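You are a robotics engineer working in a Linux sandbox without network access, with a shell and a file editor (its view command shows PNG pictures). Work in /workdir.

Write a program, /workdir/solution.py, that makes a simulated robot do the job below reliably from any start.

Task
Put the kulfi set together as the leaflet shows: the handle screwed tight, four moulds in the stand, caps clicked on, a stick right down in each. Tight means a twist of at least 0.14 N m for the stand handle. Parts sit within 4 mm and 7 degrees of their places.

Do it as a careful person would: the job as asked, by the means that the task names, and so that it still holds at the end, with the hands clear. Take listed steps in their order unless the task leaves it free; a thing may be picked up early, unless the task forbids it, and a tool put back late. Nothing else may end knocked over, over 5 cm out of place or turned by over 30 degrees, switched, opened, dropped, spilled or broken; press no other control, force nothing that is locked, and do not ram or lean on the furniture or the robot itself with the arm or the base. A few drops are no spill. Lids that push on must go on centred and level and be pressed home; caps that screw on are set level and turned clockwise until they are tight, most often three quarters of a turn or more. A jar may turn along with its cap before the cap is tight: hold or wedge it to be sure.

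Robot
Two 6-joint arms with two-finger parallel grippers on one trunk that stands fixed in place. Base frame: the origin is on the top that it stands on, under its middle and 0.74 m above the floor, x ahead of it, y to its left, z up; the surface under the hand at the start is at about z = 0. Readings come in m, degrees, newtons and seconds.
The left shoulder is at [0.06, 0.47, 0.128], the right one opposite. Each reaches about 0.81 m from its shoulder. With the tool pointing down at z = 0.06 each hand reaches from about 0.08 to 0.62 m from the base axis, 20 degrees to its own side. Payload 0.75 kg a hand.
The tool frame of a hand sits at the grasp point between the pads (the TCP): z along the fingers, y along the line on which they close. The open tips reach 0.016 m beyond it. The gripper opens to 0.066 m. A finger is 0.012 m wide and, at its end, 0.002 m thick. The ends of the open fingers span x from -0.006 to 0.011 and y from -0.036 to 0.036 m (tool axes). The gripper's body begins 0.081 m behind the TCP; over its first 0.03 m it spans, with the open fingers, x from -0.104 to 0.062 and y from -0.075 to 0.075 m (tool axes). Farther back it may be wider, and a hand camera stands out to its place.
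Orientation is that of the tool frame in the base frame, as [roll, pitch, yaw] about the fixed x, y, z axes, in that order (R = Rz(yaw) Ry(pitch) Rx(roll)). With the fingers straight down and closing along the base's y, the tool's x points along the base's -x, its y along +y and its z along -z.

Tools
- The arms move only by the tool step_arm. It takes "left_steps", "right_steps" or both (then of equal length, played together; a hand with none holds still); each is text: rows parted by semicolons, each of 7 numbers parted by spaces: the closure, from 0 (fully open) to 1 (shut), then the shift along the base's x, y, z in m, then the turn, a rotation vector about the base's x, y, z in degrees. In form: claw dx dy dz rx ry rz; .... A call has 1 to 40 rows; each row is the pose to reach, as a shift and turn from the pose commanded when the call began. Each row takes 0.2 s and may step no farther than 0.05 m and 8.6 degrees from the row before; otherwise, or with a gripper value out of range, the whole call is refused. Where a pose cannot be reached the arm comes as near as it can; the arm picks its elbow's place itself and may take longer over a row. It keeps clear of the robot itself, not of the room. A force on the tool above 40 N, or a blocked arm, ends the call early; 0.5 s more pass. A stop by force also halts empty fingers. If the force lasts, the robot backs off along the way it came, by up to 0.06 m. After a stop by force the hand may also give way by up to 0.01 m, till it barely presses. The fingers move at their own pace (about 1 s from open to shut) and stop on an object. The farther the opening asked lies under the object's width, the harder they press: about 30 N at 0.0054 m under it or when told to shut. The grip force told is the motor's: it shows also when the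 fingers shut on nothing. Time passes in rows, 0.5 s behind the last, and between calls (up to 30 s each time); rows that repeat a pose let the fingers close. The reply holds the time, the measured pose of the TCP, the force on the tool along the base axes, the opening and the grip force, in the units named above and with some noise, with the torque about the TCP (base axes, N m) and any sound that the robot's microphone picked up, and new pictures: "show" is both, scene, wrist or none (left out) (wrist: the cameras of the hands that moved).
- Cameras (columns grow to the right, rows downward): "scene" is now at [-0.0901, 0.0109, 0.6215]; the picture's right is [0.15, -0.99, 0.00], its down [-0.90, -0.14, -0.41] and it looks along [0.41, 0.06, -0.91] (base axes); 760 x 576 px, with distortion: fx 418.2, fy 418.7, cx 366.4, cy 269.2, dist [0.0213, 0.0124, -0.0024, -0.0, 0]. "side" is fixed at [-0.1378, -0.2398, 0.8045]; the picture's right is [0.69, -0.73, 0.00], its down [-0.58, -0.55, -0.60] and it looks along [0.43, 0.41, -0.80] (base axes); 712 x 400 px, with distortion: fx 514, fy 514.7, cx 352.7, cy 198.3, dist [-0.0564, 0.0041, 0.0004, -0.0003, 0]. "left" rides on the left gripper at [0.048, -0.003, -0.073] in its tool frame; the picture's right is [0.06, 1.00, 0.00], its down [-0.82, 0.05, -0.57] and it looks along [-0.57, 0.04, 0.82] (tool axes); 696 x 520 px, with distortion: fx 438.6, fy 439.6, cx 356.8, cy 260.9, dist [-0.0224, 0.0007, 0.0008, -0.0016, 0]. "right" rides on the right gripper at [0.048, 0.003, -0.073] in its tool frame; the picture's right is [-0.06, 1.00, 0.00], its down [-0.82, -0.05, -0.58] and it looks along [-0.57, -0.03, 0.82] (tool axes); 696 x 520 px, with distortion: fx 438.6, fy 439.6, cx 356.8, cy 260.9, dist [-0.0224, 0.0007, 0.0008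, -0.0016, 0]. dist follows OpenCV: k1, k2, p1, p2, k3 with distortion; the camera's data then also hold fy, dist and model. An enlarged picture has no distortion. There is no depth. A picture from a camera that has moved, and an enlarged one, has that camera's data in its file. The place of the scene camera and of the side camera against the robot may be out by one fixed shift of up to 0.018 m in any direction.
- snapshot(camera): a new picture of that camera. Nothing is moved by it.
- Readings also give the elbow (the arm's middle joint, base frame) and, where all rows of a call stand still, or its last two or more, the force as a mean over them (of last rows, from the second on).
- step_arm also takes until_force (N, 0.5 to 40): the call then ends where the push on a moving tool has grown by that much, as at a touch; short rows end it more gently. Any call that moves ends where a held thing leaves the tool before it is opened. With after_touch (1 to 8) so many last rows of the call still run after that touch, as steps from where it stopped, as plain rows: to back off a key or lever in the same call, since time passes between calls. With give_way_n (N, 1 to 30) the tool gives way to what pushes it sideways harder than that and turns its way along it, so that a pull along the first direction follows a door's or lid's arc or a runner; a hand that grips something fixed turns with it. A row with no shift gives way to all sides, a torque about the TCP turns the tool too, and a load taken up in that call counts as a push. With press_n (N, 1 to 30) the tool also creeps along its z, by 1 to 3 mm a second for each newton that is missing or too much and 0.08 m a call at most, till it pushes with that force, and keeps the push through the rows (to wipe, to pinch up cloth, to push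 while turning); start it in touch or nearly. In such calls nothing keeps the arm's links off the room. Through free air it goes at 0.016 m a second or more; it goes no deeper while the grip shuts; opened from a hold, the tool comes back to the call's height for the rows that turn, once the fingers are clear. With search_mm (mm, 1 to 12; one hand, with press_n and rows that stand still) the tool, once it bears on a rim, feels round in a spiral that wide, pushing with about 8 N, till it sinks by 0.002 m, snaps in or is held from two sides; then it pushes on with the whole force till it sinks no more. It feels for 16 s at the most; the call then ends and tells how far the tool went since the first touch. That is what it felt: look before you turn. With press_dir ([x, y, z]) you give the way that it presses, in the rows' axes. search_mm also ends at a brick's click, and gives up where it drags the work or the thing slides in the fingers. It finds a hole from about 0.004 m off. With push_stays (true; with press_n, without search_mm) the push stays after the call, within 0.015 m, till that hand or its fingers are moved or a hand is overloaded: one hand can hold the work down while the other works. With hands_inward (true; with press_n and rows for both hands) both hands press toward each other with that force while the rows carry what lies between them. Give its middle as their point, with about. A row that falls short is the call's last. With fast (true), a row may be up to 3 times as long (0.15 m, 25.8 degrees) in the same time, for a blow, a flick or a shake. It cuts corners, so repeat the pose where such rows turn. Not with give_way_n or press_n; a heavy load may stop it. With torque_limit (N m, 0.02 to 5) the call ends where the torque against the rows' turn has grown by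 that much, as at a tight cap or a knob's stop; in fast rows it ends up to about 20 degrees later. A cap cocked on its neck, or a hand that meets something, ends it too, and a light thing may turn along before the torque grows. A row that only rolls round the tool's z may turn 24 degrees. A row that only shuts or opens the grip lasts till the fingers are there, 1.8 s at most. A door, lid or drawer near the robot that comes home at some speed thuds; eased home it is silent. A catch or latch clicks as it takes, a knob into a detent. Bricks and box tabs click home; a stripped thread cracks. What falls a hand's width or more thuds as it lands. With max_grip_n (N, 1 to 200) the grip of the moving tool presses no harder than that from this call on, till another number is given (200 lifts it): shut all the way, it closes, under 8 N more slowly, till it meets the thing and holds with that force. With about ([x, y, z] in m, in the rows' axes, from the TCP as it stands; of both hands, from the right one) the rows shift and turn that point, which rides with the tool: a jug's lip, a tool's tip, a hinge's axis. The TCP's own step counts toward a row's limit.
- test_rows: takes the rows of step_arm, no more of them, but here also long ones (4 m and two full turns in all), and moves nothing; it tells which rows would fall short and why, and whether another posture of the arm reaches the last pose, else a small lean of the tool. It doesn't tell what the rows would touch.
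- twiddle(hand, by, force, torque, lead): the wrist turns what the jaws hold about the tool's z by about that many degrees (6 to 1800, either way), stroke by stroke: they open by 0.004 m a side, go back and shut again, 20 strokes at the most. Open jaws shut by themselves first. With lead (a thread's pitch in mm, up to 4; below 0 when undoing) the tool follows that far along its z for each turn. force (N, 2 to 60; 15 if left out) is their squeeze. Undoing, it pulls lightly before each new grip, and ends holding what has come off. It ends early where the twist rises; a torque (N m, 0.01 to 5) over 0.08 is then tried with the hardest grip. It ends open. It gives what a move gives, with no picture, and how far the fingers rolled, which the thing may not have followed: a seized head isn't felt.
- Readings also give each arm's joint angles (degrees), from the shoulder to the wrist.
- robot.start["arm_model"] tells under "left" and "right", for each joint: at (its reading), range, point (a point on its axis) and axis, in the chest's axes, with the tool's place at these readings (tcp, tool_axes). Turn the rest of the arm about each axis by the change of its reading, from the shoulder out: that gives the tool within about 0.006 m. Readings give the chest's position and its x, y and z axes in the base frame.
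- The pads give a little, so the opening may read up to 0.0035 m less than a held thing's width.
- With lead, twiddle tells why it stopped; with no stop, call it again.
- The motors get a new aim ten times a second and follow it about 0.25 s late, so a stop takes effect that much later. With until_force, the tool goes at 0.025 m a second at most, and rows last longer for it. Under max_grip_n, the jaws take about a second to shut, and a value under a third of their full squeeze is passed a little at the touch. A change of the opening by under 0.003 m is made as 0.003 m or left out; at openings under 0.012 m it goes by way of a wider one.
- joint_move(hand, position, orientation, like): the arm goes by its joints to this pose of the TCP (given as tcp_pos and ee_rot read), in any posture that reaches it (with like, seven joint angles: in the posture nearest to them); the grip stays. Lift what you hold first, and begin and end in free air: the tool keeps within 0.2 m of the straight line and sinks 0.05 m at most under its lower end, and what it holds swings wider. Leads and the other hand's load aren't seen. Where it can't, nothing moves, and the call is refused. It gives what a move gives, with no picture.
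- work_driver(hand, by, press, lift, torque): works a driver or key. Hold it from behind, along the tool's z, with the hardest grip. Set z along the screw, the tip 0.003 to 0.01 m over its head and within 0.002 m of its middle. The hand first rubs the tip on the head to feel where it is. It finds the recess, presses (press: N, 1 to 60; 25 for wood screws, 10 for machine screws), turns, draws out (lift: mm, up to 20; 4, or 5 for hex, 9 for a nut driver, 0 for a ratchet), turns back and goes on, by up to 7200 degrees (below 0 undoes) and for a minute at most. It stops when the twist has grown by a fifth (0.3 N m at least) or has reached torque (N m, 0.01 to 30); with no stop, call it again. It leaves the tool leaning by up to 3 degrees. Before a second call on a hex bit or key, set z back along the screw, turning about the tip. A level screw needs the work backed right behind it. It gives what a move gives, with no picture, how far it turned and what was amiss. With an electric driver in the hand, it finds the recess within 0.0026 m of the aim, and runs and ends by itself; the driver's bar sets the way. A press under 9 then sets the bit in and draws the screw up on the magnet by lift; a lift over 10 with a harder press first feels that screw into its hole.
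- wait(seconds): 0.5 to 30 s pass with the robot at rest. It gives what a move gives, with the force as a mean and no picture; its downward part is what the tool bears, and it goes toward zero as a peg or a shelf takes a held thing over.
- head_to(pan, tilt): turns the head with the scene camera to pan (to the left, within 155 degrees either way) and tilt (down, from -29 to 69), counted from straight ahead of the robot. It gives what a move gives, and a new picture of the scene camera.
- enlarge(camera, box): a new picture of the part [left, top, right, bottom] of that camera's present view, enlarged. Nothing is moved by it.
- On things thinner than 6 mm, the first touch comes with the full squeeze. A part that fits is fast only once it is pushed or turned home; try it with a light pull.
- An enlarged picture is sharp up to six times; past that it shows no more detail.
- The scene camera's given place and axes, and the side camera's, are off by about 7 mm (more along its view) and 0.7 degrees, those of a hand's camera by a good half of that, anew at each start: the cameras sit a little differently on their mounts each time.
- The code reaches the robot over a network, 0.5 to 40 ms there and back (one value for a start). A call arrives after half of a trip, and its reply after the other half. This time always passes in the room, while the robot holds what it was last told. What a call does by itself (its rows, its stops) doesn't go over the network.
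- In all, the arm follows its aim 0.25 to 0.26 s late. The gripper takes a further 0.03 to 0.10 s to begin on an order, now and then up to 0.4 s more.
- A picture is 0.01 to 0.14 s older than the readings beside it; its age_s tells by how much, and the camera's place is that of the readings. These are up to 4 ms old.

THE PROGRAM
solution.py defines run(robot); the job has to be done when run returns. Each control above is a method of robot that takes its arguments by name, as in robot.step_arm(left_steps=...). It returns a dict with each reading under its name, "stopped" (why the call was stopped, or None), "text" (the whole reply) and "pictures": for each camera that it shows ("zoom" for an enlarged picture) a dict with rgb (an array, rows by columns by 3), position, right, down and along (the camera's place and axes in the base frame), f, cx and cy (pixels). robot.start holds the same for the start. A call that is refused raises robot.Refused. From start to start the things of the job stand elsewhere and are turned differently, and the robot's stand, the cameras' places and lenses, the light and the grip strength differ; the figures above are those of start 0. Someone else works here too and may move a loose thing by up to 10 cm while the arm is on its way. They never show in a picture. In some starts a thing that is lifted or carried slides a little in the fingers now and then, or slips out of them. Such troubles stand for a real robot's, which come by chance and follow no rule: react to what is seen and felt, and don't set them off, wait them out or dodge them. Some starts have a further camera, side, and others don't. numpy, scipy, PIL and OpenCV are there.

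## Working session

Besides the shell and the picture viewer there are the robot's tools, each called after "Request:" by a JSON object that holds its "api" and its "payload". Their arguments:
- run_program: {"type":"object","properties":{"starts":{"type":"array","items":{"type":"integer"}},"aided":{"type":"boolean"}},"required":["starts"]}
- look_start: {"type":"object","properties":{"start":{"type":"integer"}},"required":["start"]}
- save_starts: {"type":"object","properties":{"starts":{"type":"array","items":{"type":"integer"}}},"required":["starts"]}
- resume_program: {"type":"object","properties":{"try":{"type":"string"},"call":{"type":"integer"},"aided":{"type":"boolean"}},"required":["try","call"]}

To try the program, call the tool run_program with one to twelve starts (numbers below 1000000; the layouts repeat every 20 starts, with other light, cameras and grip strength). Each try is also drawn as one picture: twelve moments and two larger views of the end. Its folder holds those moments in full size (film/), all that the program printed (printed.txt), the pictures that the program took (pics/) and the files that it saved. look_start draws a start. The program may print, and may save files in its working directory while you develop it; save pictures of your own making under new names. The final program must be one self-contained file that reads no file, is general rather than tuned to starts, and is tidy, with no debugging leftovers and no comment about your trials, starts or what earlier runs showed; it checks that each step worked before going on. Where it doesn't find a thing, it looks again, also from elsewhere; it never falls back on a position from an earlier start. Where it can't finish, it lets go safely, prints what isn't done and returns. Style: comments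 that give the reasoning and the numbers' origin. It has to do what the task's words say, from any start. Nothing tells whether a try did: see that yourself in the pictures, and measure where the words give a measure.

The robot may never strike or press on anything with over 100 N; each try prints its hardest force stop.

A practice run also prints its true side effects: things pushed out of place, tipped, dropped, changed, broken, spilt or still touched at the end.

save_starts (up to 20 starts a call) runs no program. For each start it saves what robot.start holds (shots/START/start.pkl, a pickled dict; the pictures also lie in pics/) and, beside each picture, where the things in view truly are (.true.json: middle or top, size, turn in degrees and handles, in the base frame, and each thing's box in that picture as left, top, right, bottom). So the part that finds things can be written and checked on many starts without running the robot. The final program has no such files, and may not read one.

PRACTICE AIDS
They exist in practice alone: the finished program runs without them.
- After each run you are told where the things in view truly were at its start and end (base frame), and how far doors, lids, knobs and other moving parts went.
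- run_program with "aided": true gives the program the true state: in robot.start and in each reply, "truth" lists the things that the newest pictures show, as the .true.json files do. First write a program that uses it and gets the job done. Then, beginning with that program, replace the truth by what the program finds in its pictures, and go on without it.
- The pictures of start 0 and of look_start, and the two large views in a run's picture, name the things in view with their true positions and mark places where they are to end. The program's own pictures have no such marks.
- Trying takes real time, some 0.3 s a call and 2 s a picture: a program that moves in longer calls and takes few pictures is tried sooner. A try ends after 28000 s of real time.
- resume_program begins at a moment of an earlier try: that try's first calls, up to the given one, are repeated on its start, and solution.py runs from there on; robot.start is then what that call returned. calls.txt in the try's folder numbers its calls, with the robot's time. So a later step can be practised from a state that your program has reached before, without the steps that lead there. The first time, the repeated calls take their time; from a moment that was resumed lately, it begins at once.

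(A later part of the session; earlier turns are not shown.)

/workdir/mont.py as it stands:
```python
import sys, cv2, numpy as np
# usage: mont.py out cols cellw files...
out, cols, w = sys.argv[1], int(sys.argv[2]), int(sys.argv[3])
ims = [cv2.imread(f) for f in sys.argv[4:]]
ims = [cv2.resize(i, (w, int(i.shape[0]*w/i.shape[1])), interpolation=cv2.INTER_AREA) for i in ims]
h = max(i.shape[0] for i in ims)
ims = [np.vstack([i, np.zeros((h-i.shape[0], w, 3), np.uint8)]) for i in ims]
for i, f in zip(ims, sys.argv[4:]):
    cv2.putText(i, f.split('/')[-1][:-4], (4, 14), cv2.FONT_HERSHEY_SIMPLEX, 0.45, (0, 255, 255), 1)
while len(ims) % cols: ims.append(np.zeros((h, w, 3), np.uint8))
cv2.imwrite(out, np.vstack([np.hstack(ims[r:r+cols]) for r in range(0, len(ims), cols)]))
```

View /workdir/m.png

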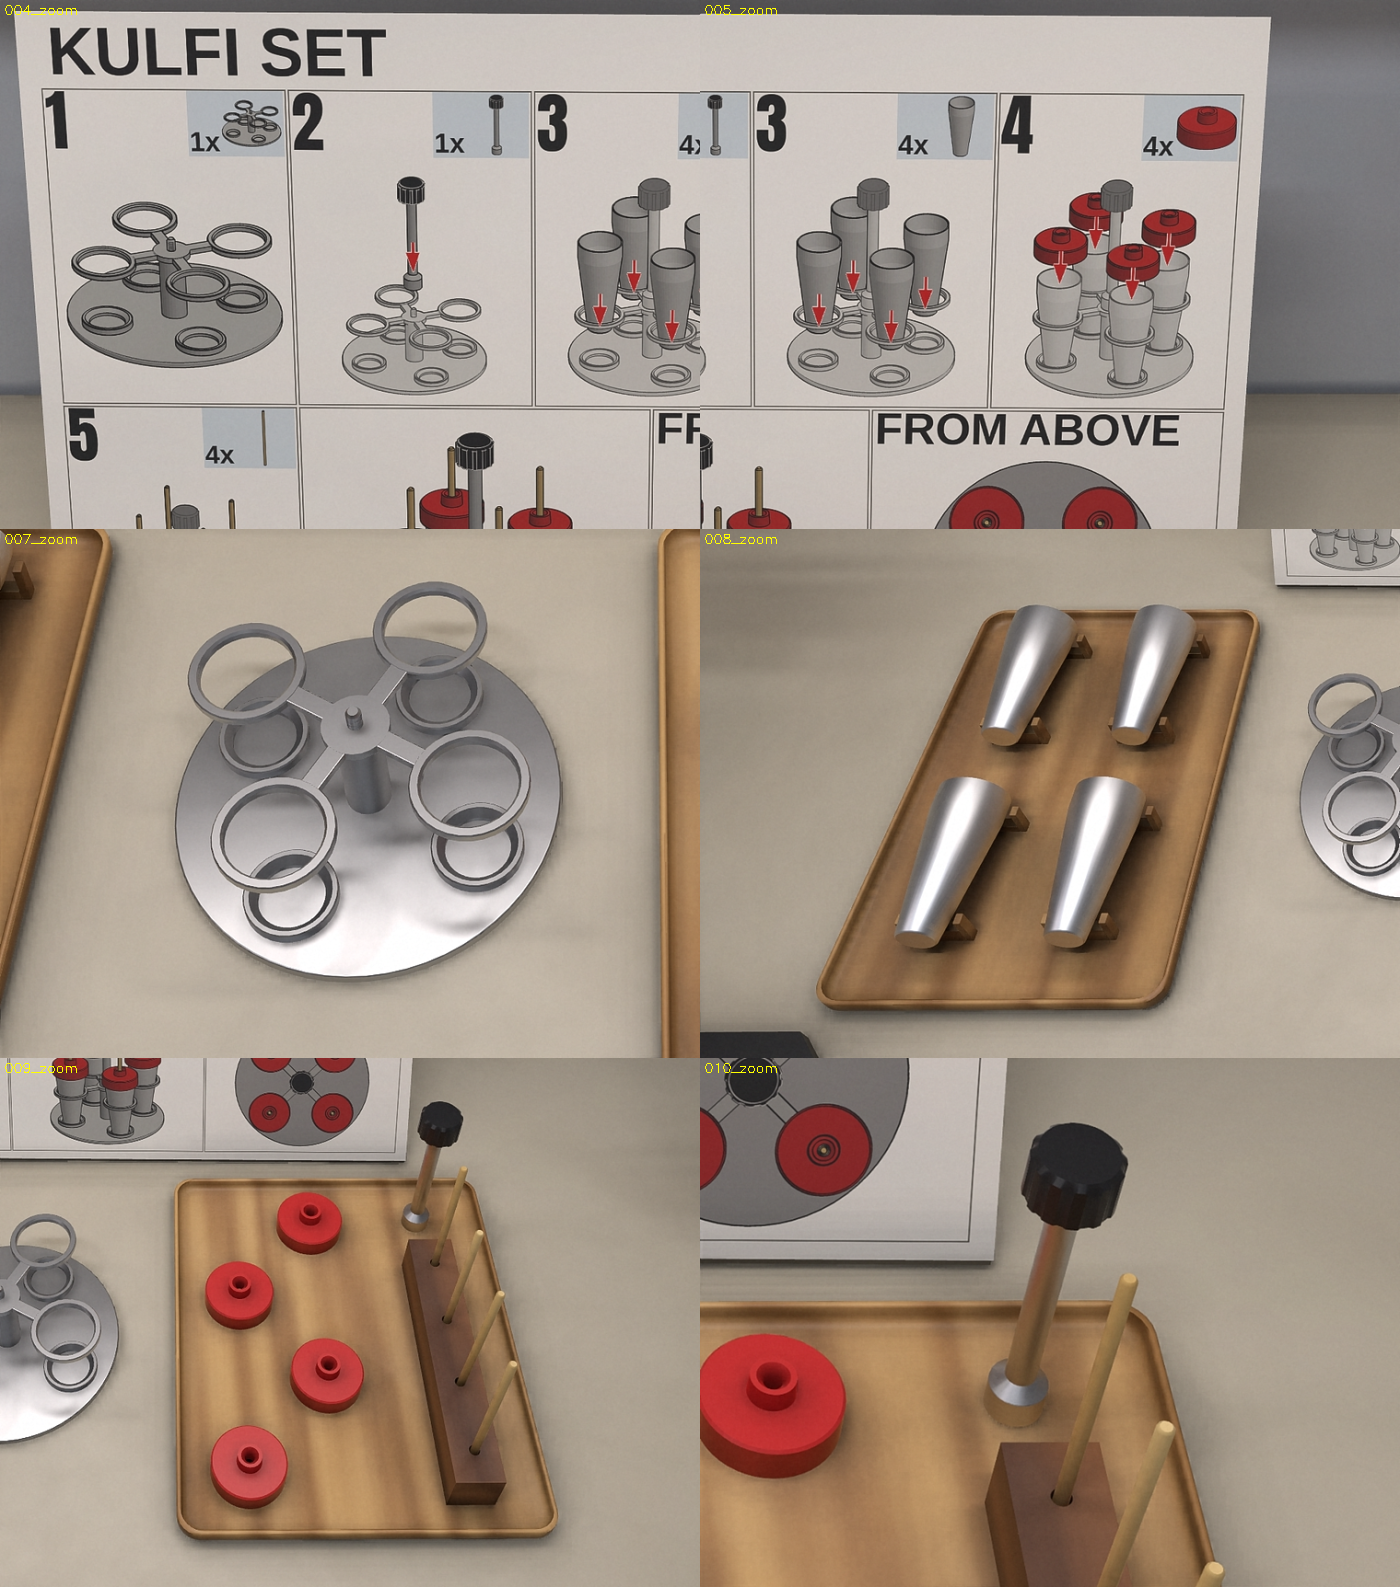

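```bash
mkdir -p /workdir/dev; cd /workdir; cat > dev/lib0.py <<'EOF'
import numpy as np, pickle
from scipy.spatial.transform import Rotation as Rot
R0 = np.diag([-1.0, 1, -1])
def rz(a): return Rot.from_euler('z', a, degrees=True).as_matrix()
def ry(a): return Rot.from_euler('y', a, degrees=True).as_matrix()
def rx(a): return Rot.from_euler('x', a, degrees=True).as_matrix()
def down(yaw, tilt=0): return rz(yaw) @ ry(-tilt) @ R0
class B:
    def __init__(s, robot):
        s.robot = robot; s.r = robot.start; s.log = []; s.g = {'left': 0, 'right': 0}
    def call(s, name, tag='', **k):
        r = getattr(s.robot, name)(**k)
        if 'left_tcp_pos' in r: s.r = r
        s.log.append((tag, name, k, {a: b for a, b in r.items()}))
        return r
    def pose(s, h):
        return np.array(s.r[h + '_tcp_pos']), Rot.from_euler('xyz', s.r[h + '_ee_rot'], degrees=True).as_matrix()
    def rows(s, g, d, w, v=0.03, a=7, hold=0):
        n = max(1, int(np.ceil(max(np.linalg.norm(d) / v, np.linalg.norm(w) / a))))
        out = [[g, *(d * (i + 1) / n), *(w * (i + 1) / n)] for i in range(n)]
        out += [out[-1]] * hold
        return ';'.join(' '.join(f'{x:.5f}' for x in r) for r in out)
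    def move(s, h, p, R=None, g=None, v=0.03, hold=0, tag='', **k):
        p0, R_ = s.pose(h)
        if g is not None: s.g[h] = g
        w = np.zeros(3) if R is None else Rot.from_matrix(R @ R_.T).as_rotvec(degrees=True)
        return s.call('step_arm', tag, **{h + '_steps': s.rows(s.g[h], np.array(p) - p0, w, v, hold=hold)}, **k)
    def snap(s, cam, tag=''):
        r = s.call('snapshot', tag, camera=cam); s.log[-1][3]['state'] = {a: b for a, b in s.r.items() if a != 'pictures'}
        return r['pictures'][cam]
    def zoom(s, cam, p, P, r, tag=''):
        d = np.array(P) - p['position']; z = d @ p['along']
        u = p['cx'] + p['f'] * (d @ p['right']) / z; v = p['cy'] + p['f'] * (d @ p['down']) / z
        k = p['f'] * r / z; H, W = p['rgb'].shape[:2]
        r = s.call('enlarge', tag, camera=cam, box=[int(max(0, u - k)), int(max(0, v - k)), int(min(W, u + k)), int(min(H, v + k))])
        s.log[-1][3]['state'] = {a: b for a, b in s.r.items() if a != 'pictures'}
        return r['pictures']['zoom']
    def save(s):
        pickle.dump((s.robot.start, s.log), open('log.pkl', 'wb'))
EOF
cat > solution.py <<'EOF'
import sys; sys.path.insert(0, '/workdir/dev')
from lib0 import *
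import time
def run(robot):
    b = B(robot)
    S = np.array([t['centre'] for t in robot.start['truth'] if t['name'] == 'kulfi stand'][0]) if isinstance(robot.start['truth'], list) else None
    print(type(robot.start['truth']), S)
    S = np.array([0.313, 0.115, 0.032])
    b.move('left', [0.3, 0.5, 0.3], down(0))
    p = b.call('head_to', pan=0, tilt=45)['pictures']['scene']
    # gripper portraits
    for yaw, tilt in [(0, 0), (90, 0), (180, 0)]:
        b.move('right', [0.3, -0.05, 0.25], down(yaw, tilt))
        b.zoom('scene', p, [0.3, -0.05, 0.33], 0.12, 'grip')
    b.move('right', [0.3, -0.05, 0.25], down(90))
    b.move('right', [0.3, -0.05, 0.25], rx(0) @ ry(-45) @ down(90))
    b.zoom('scene', p, [0.25, -0.05, 0.31], 0.12, 'grip')
    b.move('right', [0.3, -0.05, 0.25], ry(40) @ down(90))
    b.zoom('scene', p, [0.35, -0.05, 0.31], 0.13, 'grip')
    b.move('right', [0.3, -0.05, 0.25], ry(40) @ down(0))
    b.zoom('scene', p, [0.35, -0.05, 0.31], 0.13, 'grip')
    b.move('right', [0.3, -0.05, 0.25], down(0))
    # stand views
    for yaw in [0, 60, 120, 180]:
        for dz, back in [(0.13, 0.05), (0.08, 0.02)]:
            P = S + rz(yaw) @ [-back, 0, dz]
            b.move('right', P, down(yaw)); t = time.time()
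            r = b.move('right', P, down(yaw), show='wrist', tag='stand')
            print(yaw, np.round(P, 4), r['right_tcp_pos'], r['right_ee_rot'], r['right_contact_force'], round(time.time() - t, 2))
    b.move('right', [0.3, -0.05, 0.25], down(90))
    b.move('right', [0.3, -0.4, 0.3], down(0))
    for yaw in [60, 0, -60, -120]:
        for dz, back in [(0.13, 0.05), (0.08, 0.02)]:
            P = S + rz(yaw) @ [-back, 0, dz]
            b.move('left', P, down(yaw))
            r = b.move('left', P, down(yaw), show='wrist', tag='stand')
            print(yaw, np.round(P, 4), r['left_tcp_pos'], r['left_ee_rot'], r['left_contact_force'])
    b.move('left', [0.3, 0.5, 0.3], down(0))
    b.zoom('scene', p, S, 0.09, 'stand')
    b.save()
EOF
```

```text
(no output)
```

Request:
{"api": "run_program", "payload": {"starts": [0], "aided": true}}

```text
start 0: the program ran to its end; ended at 67 s after 52 calls; force stops 0; side effects: none; picture: runs/003_start0/film.png
truly, at the start (base frame, m): kulfi stand middle [0.313, 0.115, 0.032], turned -74.0 degrees; kulfi mould middle [0.246, 0.375, 0.03], turned -90.0 degrees; kulfi stick middle [0.215, -0.18, 0.072], turned -90.0 degrees; kulfi mould middle [0.246, 0.295, 0.03], turned -90.0 degrees; kulfi stick middle [0.259, -0.182, 0.072], turned -90.0 degrees; kulfi mould middle [0.374, 0.375, 0.03], turned -90.0 degrees; kulfi stick middle [0.303, -0.18, 0.072], turned -90.0 degrees; kulfi mould middle [0.374, 0.295, 0.03], turned -90.0 degrees; kulfi stick middle [0.35, -0.18, 0.072], turned -90.0 degrees; mould cap middle [0.217, -0.045, 0.015], turned -90.0 degrees; mould cap middle [0.279, -0.1, 0.015], turned -90.0 degrees; mould cap middle [0.341, -0.045, 0.015], turned -90.0 degrees; mould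 cap middle [0.403, -0.1, 0.015], turned -90.0 degrees; stand handle middle [0.408, -0.18, 0.065], turned -90.0 degrees; cap tray middle [0.31, -0.115, 0.018], turned -90.0 degrees; mould tray middle [0.31, 0.335, 0.013], turned -90.0 degrees
truly, at the end (base frame, m): kulfi stand middle [0.313, 0.115, 0.032], turned -74.0 degrees; kulfi mould middle [0.246, 0.375, 0.03], turned -90.0 degrees; kulfi stick middle [0.215, -0.18, 0.072], turned -90.0 degrees; kulfi mould middle [0.246, 0.295, 0.03], turned -90.0 degrees; kulfi stick middle [0.259, -0.182, 0.072], turned -90.0 degrees; kulfi mould middle [0.374, 0.375, 0.03], turned -90.0 degrees; kulfi stick middle [0.303, -0.18, 0.072], turned -90.0 degrees; kulfi mould middle [0.374, 0.295, 0.03], turned -90.0 degrees; kulfi stick middle [0.35, -0.18, 0.072], turned -90.0 degrees; mould cap middle [0.217, -0.045, 0.015], turned -90.0 degrees; mould cap middle [0.279, -0.1, 0.015], turned -90.0 degrees; mould cap middle [0.341, -0.045, 0.015], turned -90.0 degrees; mould cap middle [0.403, -0.1, 0.015], turned -90.0 degrees; stand handle middle [0.408, -0.18, 0.065], turned -90.0 degrees; mould tray middle [0.31, 0.335, 0.013], turned -90.0 degrees; cap tray middle [0.31, -0.115, 0.018], turned -90.0 degrees
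<class 'list'> [0.313 0.115 0.032]
0 [0.263 0.115 0.162] [0.2873, 0.0115, 0.2129] [-179.0, 0.8, 179.6] [-1.6, -7.0, -1.1] 2.12
0 [0.293 0.115 0.112] [0.2852, 0.0214, 0.197] [-178.9, 0.8, 179.8] [-2.4, -5.5, -0.7] 2.23
60 [0.288  0.0717 0.162 ] [0.2844, 0.0276, 0.1903] [-179.6, 0.6, -172.1] [-1.5, -2.4, 0.0] 2.7
60 [0.303  0.0977 0.112 ] [0.285, 0.0329, 0.1785] [-179.6, 0.2, -164.7] [-1.7, -5.7, 0.0] 2.4
120 [0.338  0.0717 0.162 ] [0.2849, 0.0349, 0.1763] [180.0, 0.0, -157.3] [-1.3, -3.4, 1.2] 2.61
120 [0.323  0.0977 0.112 ] [0.2853, 0.0385, 0.1689] [179.7, -0.1, -146.6] [-2.0, -1.7, 1.1] 2.27
180 [0.363 0.115 0.162] [0.2865, 0.04, 0.1666] [179.6, 0.2, -139.4] [-1.3, -2.6, 0.7] 3.44
180 [0.333 0.115 0.112] [0.2882, 0.0425, 0.1656] [179.0, 0.7, -132.2] [-0.5, -1.3, 1.8] 2.08
60 [0.288  0.0717 0.162 ] [0.2859, 0.0699, 0.159] [179.4, 0.4, -120.0] [-4.1, 6.3, -3.6]
60 [0.303  0.0977 0.112 ] [0.3046, 0.0976, 0.1118] [180.0, -0.2, -119.7] [6.8, -9.0, 0.4]
0 [0.263 0.115 0.162] [0.2623, 0.1141, 0.1638] [179.9, -0.2, 179.2] [5.4, -8.7, 2.2]
0 [0.293 0.115 0.112] [0.2919, 0.1193, 0.1074] [179.5, -0.4, -179.9] [-6.3, 8.2, -1.8]
-60 [0.288  0.1583 0.162 ] [0.2894, 0.158, 0.1636] [-179.7, -0.2, 119.8] [5.9, -9.4, 1.7]
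-60 [0.303  0.1323 0.112 ] [0.3023, 0.1354, 0.107] [-179.9, -0.4, 120.3] [-4.1, 7.0, -1.0]
-120 [0.338  0.1583 0.162 ] [0.3395, 0.1561, 0.1648] [179.9, 0.1, 59.7] [4.2, -4.6, -0.6]
-120 [0.323  0.1323 0.112 ] [0.3227, 0.1329, 0.1102] [-180.0, 0.2, 60.3] [0.2, 0.6, 1.6]
```

```bash
cd /workdir; ls runs/003_start0/pics/*.png | xargs -n1 basename | tr '\n' ' '; python3 mont.py m.png 3 600 $(ls runs/003_start0/pics/*zoom.png | head -6)
```

```text
000_left.png 000_right.png 000_scene.png 000_side.png 002_scene.png 004_zoom.png 006_zoom.png 009_zoom.png 013_zoom.png 015_zoom.png 017_zoom.png 021_right.png 023_right.png 025_right.png 028_right.png 030_right.png 032_right.png 035_right.png 037_right.png 042_left.png 045_left.png 047_left.png 050_left.png 052_left.png 055_left.png 057_left.png 060_left.png 062_zoom.png 
```

View /workdir/m.png

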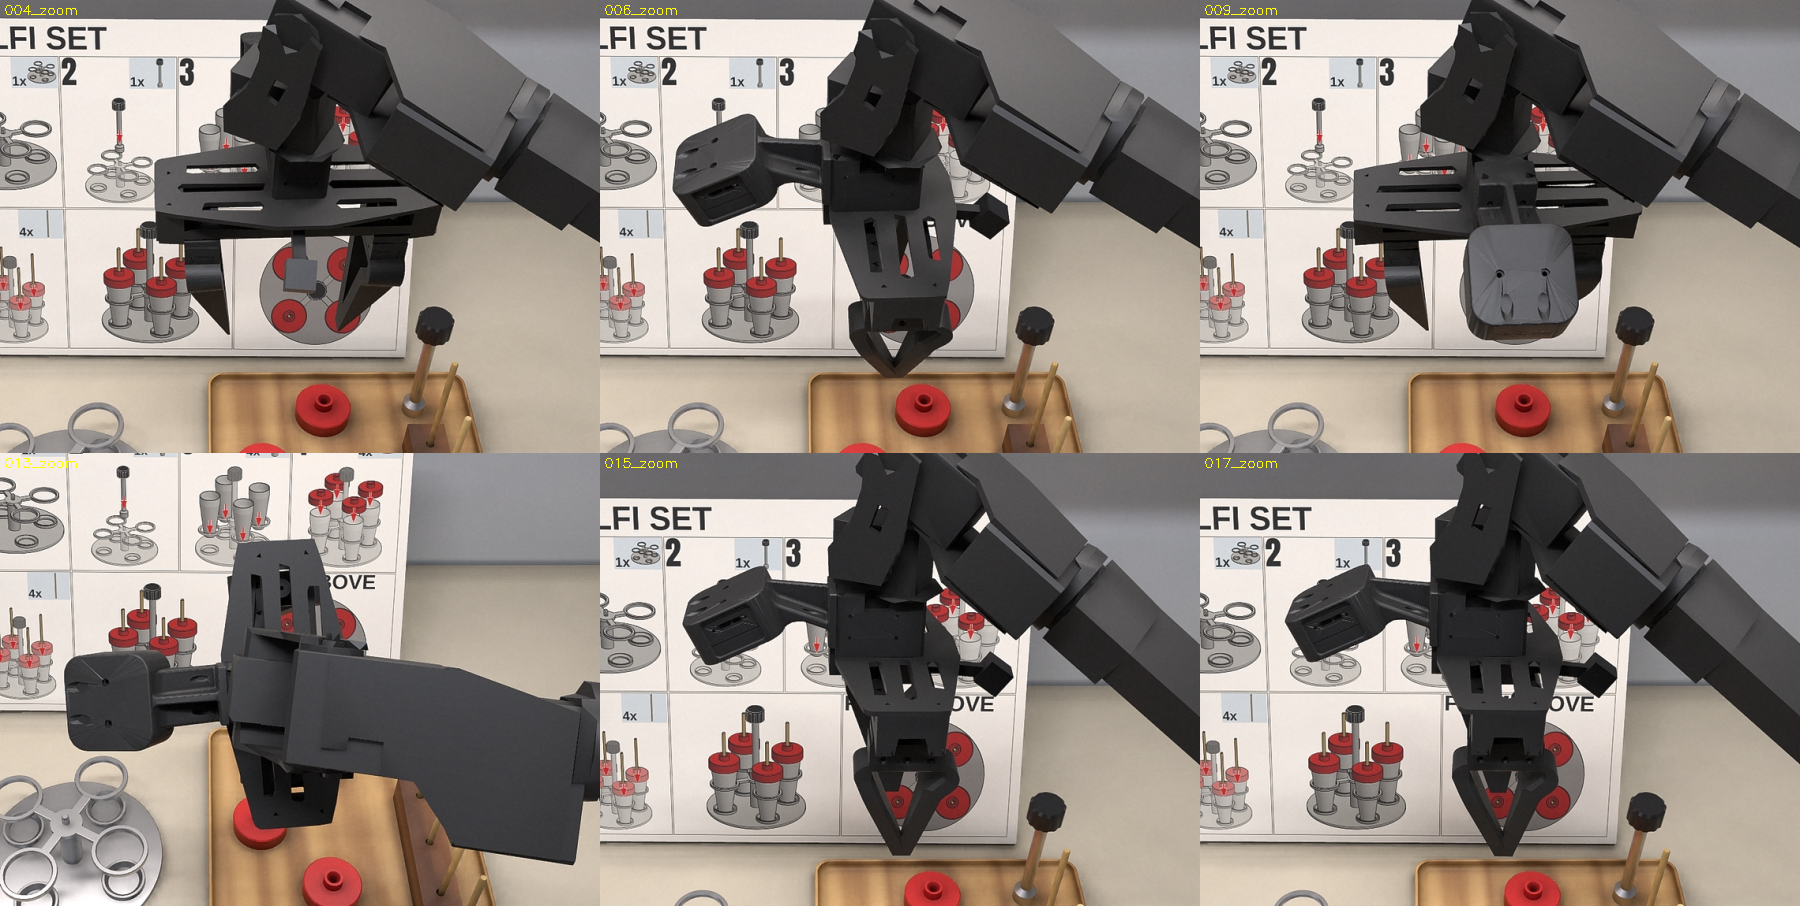

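```bash
cd /workdir; python3 mont.py m.png 3 600 runs/003_start0/pics/0{45,47,50,52,57,60}_left.png; python3 -c "
import pickle
st,log=pickle.load(open('runs/003_start0/log.pkl','rb'))
for i,(tag,name,k,r) in enumerate(log[:20]):
    if name=='step_arm': print(i,r['stopped'],r['right_ee_rot'],r['right_joint angles'],[l for l in r['text'].split('\n') if not l.startswith(('left','right','chest','head','time'))])
"
```

```text
0 None [-178.8, -0.9, -179.5] [54.4, 28.6, 0.0, 51.9, 0.1, 101.0, 53.9] []
2 None [179.9, 0.0, -179.9] [60.1, 29.4, 0.0, 42.7, 0.1, 107.9, 59.9] []
4 None [178.0, -0.3, -90.4] [60.1, 29.7, 0.0, 42.8, 1.6, 108.7, -29.1] []
6 None [179.8, 1.9, 0.1] [59.5, 30.5, 0.0, 41.5, 1.6, 109.1, -120.1] []
8 None [-179.8, -2.3, -89.6] [60.4, 30.5, 0.0, 41.9, -1.5, 109.6, -30.5] []
9 None [-135.6, -0.5, -89.2] [76.8, 14.9, 0.0, 77.8, -43.9, 78.7, -8.6] []
11 None [163.2, -0.1, -90.9] [54.8, 42.5, 0.0, 20.7, 16.9, 125.4, -25.6] []
13 None [162.8, -1.6, -93.5] [54.8, 42.5, 0.0, 20.4, 17.1, 126.4, -22.4] []
15 None [-177.8, 0.4, -179.8] [60.3, 30.0, 0.0, 43.7, -1.4, 108.1, 59.7] []
16 None [-179.1, 0.9, 179.7] [65.1, 48.1, 0.0, 16.2, -1.2, 116.2, 64.8] []
17 None [-179.0, 0.8, 179.6] [65.2, 48.7, 0.0, 15.3, -1.2, 116.5, 64.9] []
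18 None [-178.9, 0.8, 179.7] [65.5, 49.8, 0.0, 14.9, -1.2, 116.0, 65.2] []
19 None [-178.9, 0.8, 179.8] [65.8, 50.9, 0.0, 14.3, -1.2, 115.5, 65.5] []
```

View /workdir/m.png

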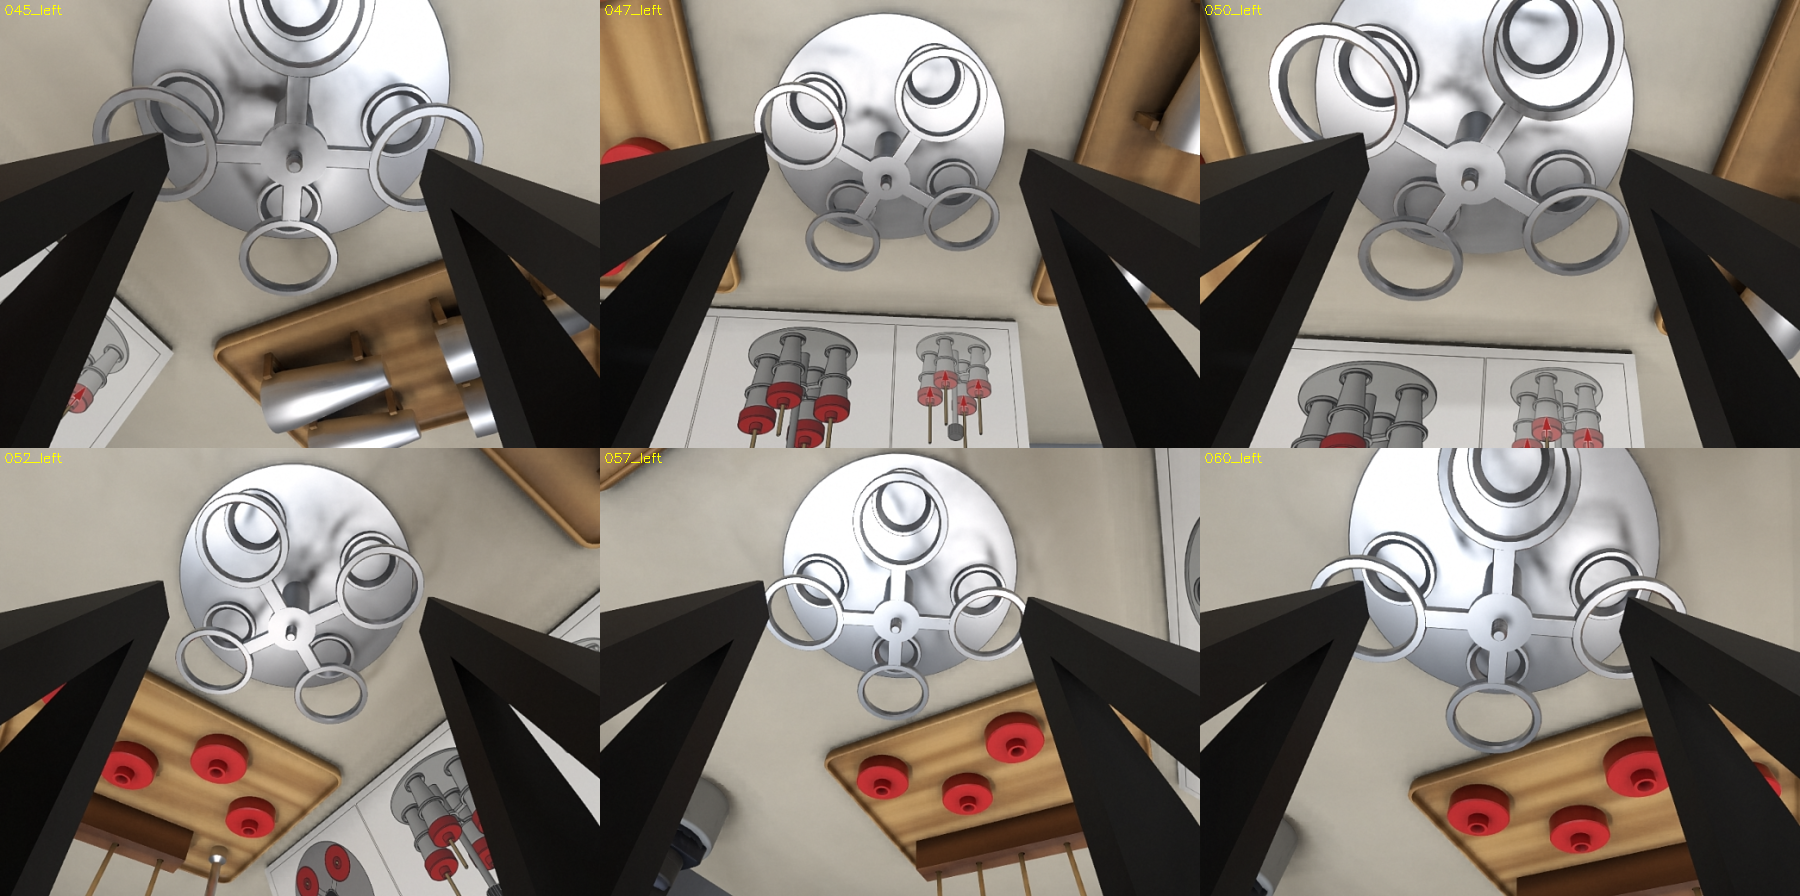

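```bash
cd /workdir; cat > solution.py <<'EOF'
import sys; sys.path.insert(0, '/workdir/dev')
from lib0 import *
def run(robot):
    b = B(robot)
    S = np.array([0.313, 0.115, 0.032])
    def view(h, P, yaw, tilt, back, up, tag, zooms=()):
        T = np.array(P) + rz(yaw) @ [-back, 0, up]
        b.move(h, T, down(yaw, tilt))
        r = b.move(h, T, down(yaw, tilt), show='wrist', tag=tag, hold=1)
        print(tag, np.round(T, 3), r[h + '_tcp_pos'], r[h + '_ee_rot'], r[h + '_joint angles'])
        for Q, rad in zooms:
            b.zoom(h, r['pictures'][h], Q, rad, tag)
    b.move('right', [0.3, -0.3, 0.3], down(0))
    view('left', S, -50, 0, 0.03, 0.12, 'stand', [(S + [0, 0, 0.02], 0.03)])
    view('left', S, -80, 35, 0.07, 0.06, 'stand', [(S + [0, 0, 0.02], 0.03), (S + [0, 0.04, -0.02], 0.03)])
    b.move('left', [0.3, 0.25, 0.2], down(-40))
    M = np.array([0.246, 0.295, 0.03])
    view('left', M, 0, 0, 0.0, 0.09, 'mould')
    view('left', M, -90, 0, 0.0, 0.09, 'mould')
    view('left', M, -140, 0, 0.03, 0.07, 'mould')
    view('left', M + [0.128, 0, 0], -150, 0, 0.03, 0.06, 'mould', [(M + [0.172, 0, 0], 0.03)])
    b.move('left', [0.3, 0.25, 0.2], down(-70))
    b.move('left', [0.3, 0.5, 0.3], down(0))
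    C = np.array([0.217, -0.045, 0.015])
    view('right', C, 0, 0, 0.0, 0.08, 'cap')
    view('right', C, 0, 0, 0.0, 0.04, 'cap', [(C, 0.028)])
    view('right', C, 0, 20, 0.02, 0.03, 'cap', [(C, 0.028)])
    b.move('right', [0.2, -0.05, 0.24], down(0))
    H = np.array([0.408, -0.18, 0.115])
    b.move('right', H + [0, 0, 0.12], down(90))
    view('right', H, 90, 0, 0.0, 0.06, 'handle')
    view('right', H, 90, 0, 0.04, 0.03, 'handle', [(H, 0.02), (H - [0, 0, 0.105], 0.02)])
    view('right', H, 90, 30, 0.10, -0.02, 'handle', [(H, 0.02), (H - [0, 0, 0.105], 0.02), ([0.35, -0.18, 0.135], 0.012)])
    view('right', [0.28, -0.18, 0.1], 70, 20, 0.08, 0.02, 'stick', [([0.303, -0.18, 0.135], 0.012), ([0.303, -0.18, 0.036], 0.02)])
    b.move('right', [0.3, -0.35, 0.25], down(0))
    for g in [0, 0.3, 0.6, 0.9, 1]:
        r = b.move('right', [0.3, -0.35, 0.25], down(0), g=g, hold=6, show='wrist', tag='fingers')
        print(g, r['right_gripper_width'], r['right_gripper_force'])
    b.save()
EOF
```

```text
(no output)
```

Request:
{"api": "run_program", "payload": {"starts": [0]}}

```text
start 0: the program ran to its end; ended at 64 s after 51 calls; force stops 0; side effects: none; picture: runs/004_start0/film.png
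truly, at the start (base frame, m): kulfi stand middle [0.313, 0.115, 0.032], turned -74.0 degrees; kulfi mould middle [0.246, 0.375, 0.03], turned -90.0 degrees; kulfi stick middle [0.215, -0.18, 0.072], turned -90.0 degrees; kulfi mould middle [0.246, 0.295, 0.03], turned -90.0 degrees; kulfi stick middle [0.259, -0.182, 0.072], turned -90.0 degrees; kulfi mould middle [0.374, 0.375, 0.03], turned -90.0 degrees; kulfi stick middle [0.303, -0.18, 0.072], turned -90.0 degrees; kulfi mould middle [0.374, 0.295, 0.03], turned -90.0 degrees; kulfi stick middle [0.35, -0.18, 0.072], turned -90.0 degrees; mould cap middle [0.217, -0.045, 0.015], turned -90.0 degrees; mould cap middle [0.279, -0.1, 0.015], turned -90.0 degrees; mould cap middle [0.341, -0.045, 0.015], turned -90.0 degrees; mould cap middle [0.403, -0.1, 0.015], turned -90.0 degrees; stand handle middle [0.408, -0.18, 0.065], turned -90.0 degrees; cap tray middle [0.31, -0.115, 0.018], turned -90.0 degrees; mould tray middle [0.31, 0.335, 0.013], turned -90.0 degrees
truly, at the end (base frame, m): kulfi stand middle [0.313, 0.115, 0.032], turned -74.0 degrees; kulfi mould middle [0.246, 0.375, 0.03], turned -90.0 degrees; kulfi stick middle [0.215, -0.18, 0.072], turned -90.0 degrees; kulfi mould middle [0.246, 0.295, 0.03], turned -90.0 degrees; kulfi stick middle [0.259, -0.182, 0.072], turned -90.0 degrees; kulfi mould middle [0.374, 0.375, 0.03], turned -90.0 degrees; kulfi stick middle [0.303, -0.18, 0.072], turned -90.0 degrees; kulfi mould middle [0.374, 0.295, 0.03], turned -90.0 degrees; kulfi stick middle [0.35, -0.18, 0.072], turned -90.0 degrees; mould cap middle [0.217, -0.045, 0.015], turned -90.0 degrees; mould cap middle [0.279, -0.1, 0.015], turned -90.0 degrees; mould cap middle [0.341, -0.045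, 0.015], turned -90.0 degrees; mould cap middle [0.403, -0.1, 0.015], turned -90.0 degrees; stand handle middle [0.408, -0.18, 0.065], turned -90.0 degrees; cap tray middle [0.31, -0.115, 0.018], turned -90.0 degrees; mould tray middle [0.31, 0.335, 0.013], turned -90.0 degrees
stand [0.294 0.138 0.152] [0.2935, 0.1391, 0.1498] [-179.8, -0.4, 130.0] [54.7, 10.5, 0.0, 91.6, 0.2, 78.4, 4.6]
stand [0.301 0.184 0.092] [0.3017, 0.1832, 0.0927] [179.7, 35.4, 100.1] [38.2, -4.2, 0.0, 130.2, 43.3, 33.7, -74.1]
mould [0.246 0.295 0.12 ] [0.2458, 0.2952, 0.1191] [179.5, 0.2, -179.7] [43.6, -15.3, 0.0, 127.7, -0.5, 67.8, 44.0]
mould [0.246 0.295 0.12 ] [0.246, 0.2968, 0.1174] [-179.5, -0.5, 89.6] [43.0, -14.9, 0.0, 127.7, 0.0, 68.0, -47.5]
mould [0.269 0.314 0.1  ] [0.2711, 0.314, 0.1005] [179.6, 0.3, 39.6] [36.2, -12.6, 0.0, 129.0, 0.4, 63.2, -104.5]
mould [0.4  0.31 0.09] [0.4016, 0.312, 0.0902] [-179.9, -0.1, 30.5] [24.9, 8.7, 0.0, 106.1, -0.2, 65.3, -124.6]
cap [ 0.217 -0.045  0.095] [0.2179, -0.0432, 0.095] [-179.9, 0.2, 180.0] [69.8, 22.2, 0.0, 85.0, -0.2, 72.9, 69.8]
cap [ 0.217 -0.045  0.055] [0.2133, -0.0451, 0.0521] [179.9, -0.3, 179.8] [70.0, 24.5, 0.0, 89.9, 0.4, 65.6, 70.0]
cap [ 0.197 -0.045  0.045] [0.1972, -0.0458, 0.0437] [179.8, 20.3, 180.0] [80.9, 22.5, 0.0, 97.7, -23.6, 58.5, 93.1]
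handle [ 0.408 -0.18   0.175] [0.4091, -0.1805, 0.1746] [-179.9, -0.1, -89.8] [39.8, 19.0, 0.0, 74.5, -0.2, 86.5, -50.5]
handle [ 0.408 -0.22   0.145] [0.4073, -0.2202, 0.147] [-179.6, 0.4, -89.9] [35.7, 14.2, 0.0, 86.7, 0.1, 78.5, -54.4]
handle [ 0.408 -0.28   0.095] [0.4092, -0.2807, 0.0948] [-179.9, 30.3, -90.3] [14.2, 7.8, 0.0, 112.2, 35.5, 57.2, -94.4]
stick [ 0.253 -0.255  0.12 ] [0.2516, -0.2562, 0.12] [-179.5, 20.1, -109.9] [42.0, -20.6, 0.0, 134.6, 11.8, 48.6, -34.6]
0 0.066 0.0
0.3 0.046 0.1
0.6 0.026 0.2
0.9 0.006 0.0
1 0.0 24.1
```

```bash
cd /workdir; ls runs/004_start0/pics/*.png | xargs -n1 basename | tr '\n' ' '; python3 mont.py m.png 4 480 $(ls runs/004_start0/pics/*zoom.png)
```

```text
000_left.png 000_right.png 000_scene.png 000_side.png 003_left.png 005_zoom.png 007_left.png 008_zoom.png 009_zoom.png 013_left.png 016_left.png 018_left.png 021_left.png 022_zoom.png 027_right.png 029_right.png 031_zoom.png 033_right.png 034_zoom.png 039_right.png 041_right.png 042_zoom.png 043_zoom.png 046_right.png 047_zoom.png 048_zoom.png 049_zoom.png 051_right.png 052_zoom.png 053_zoom.png 056_right.png 057_right.png 058_right.png 060_right.png 061_right.png 
```

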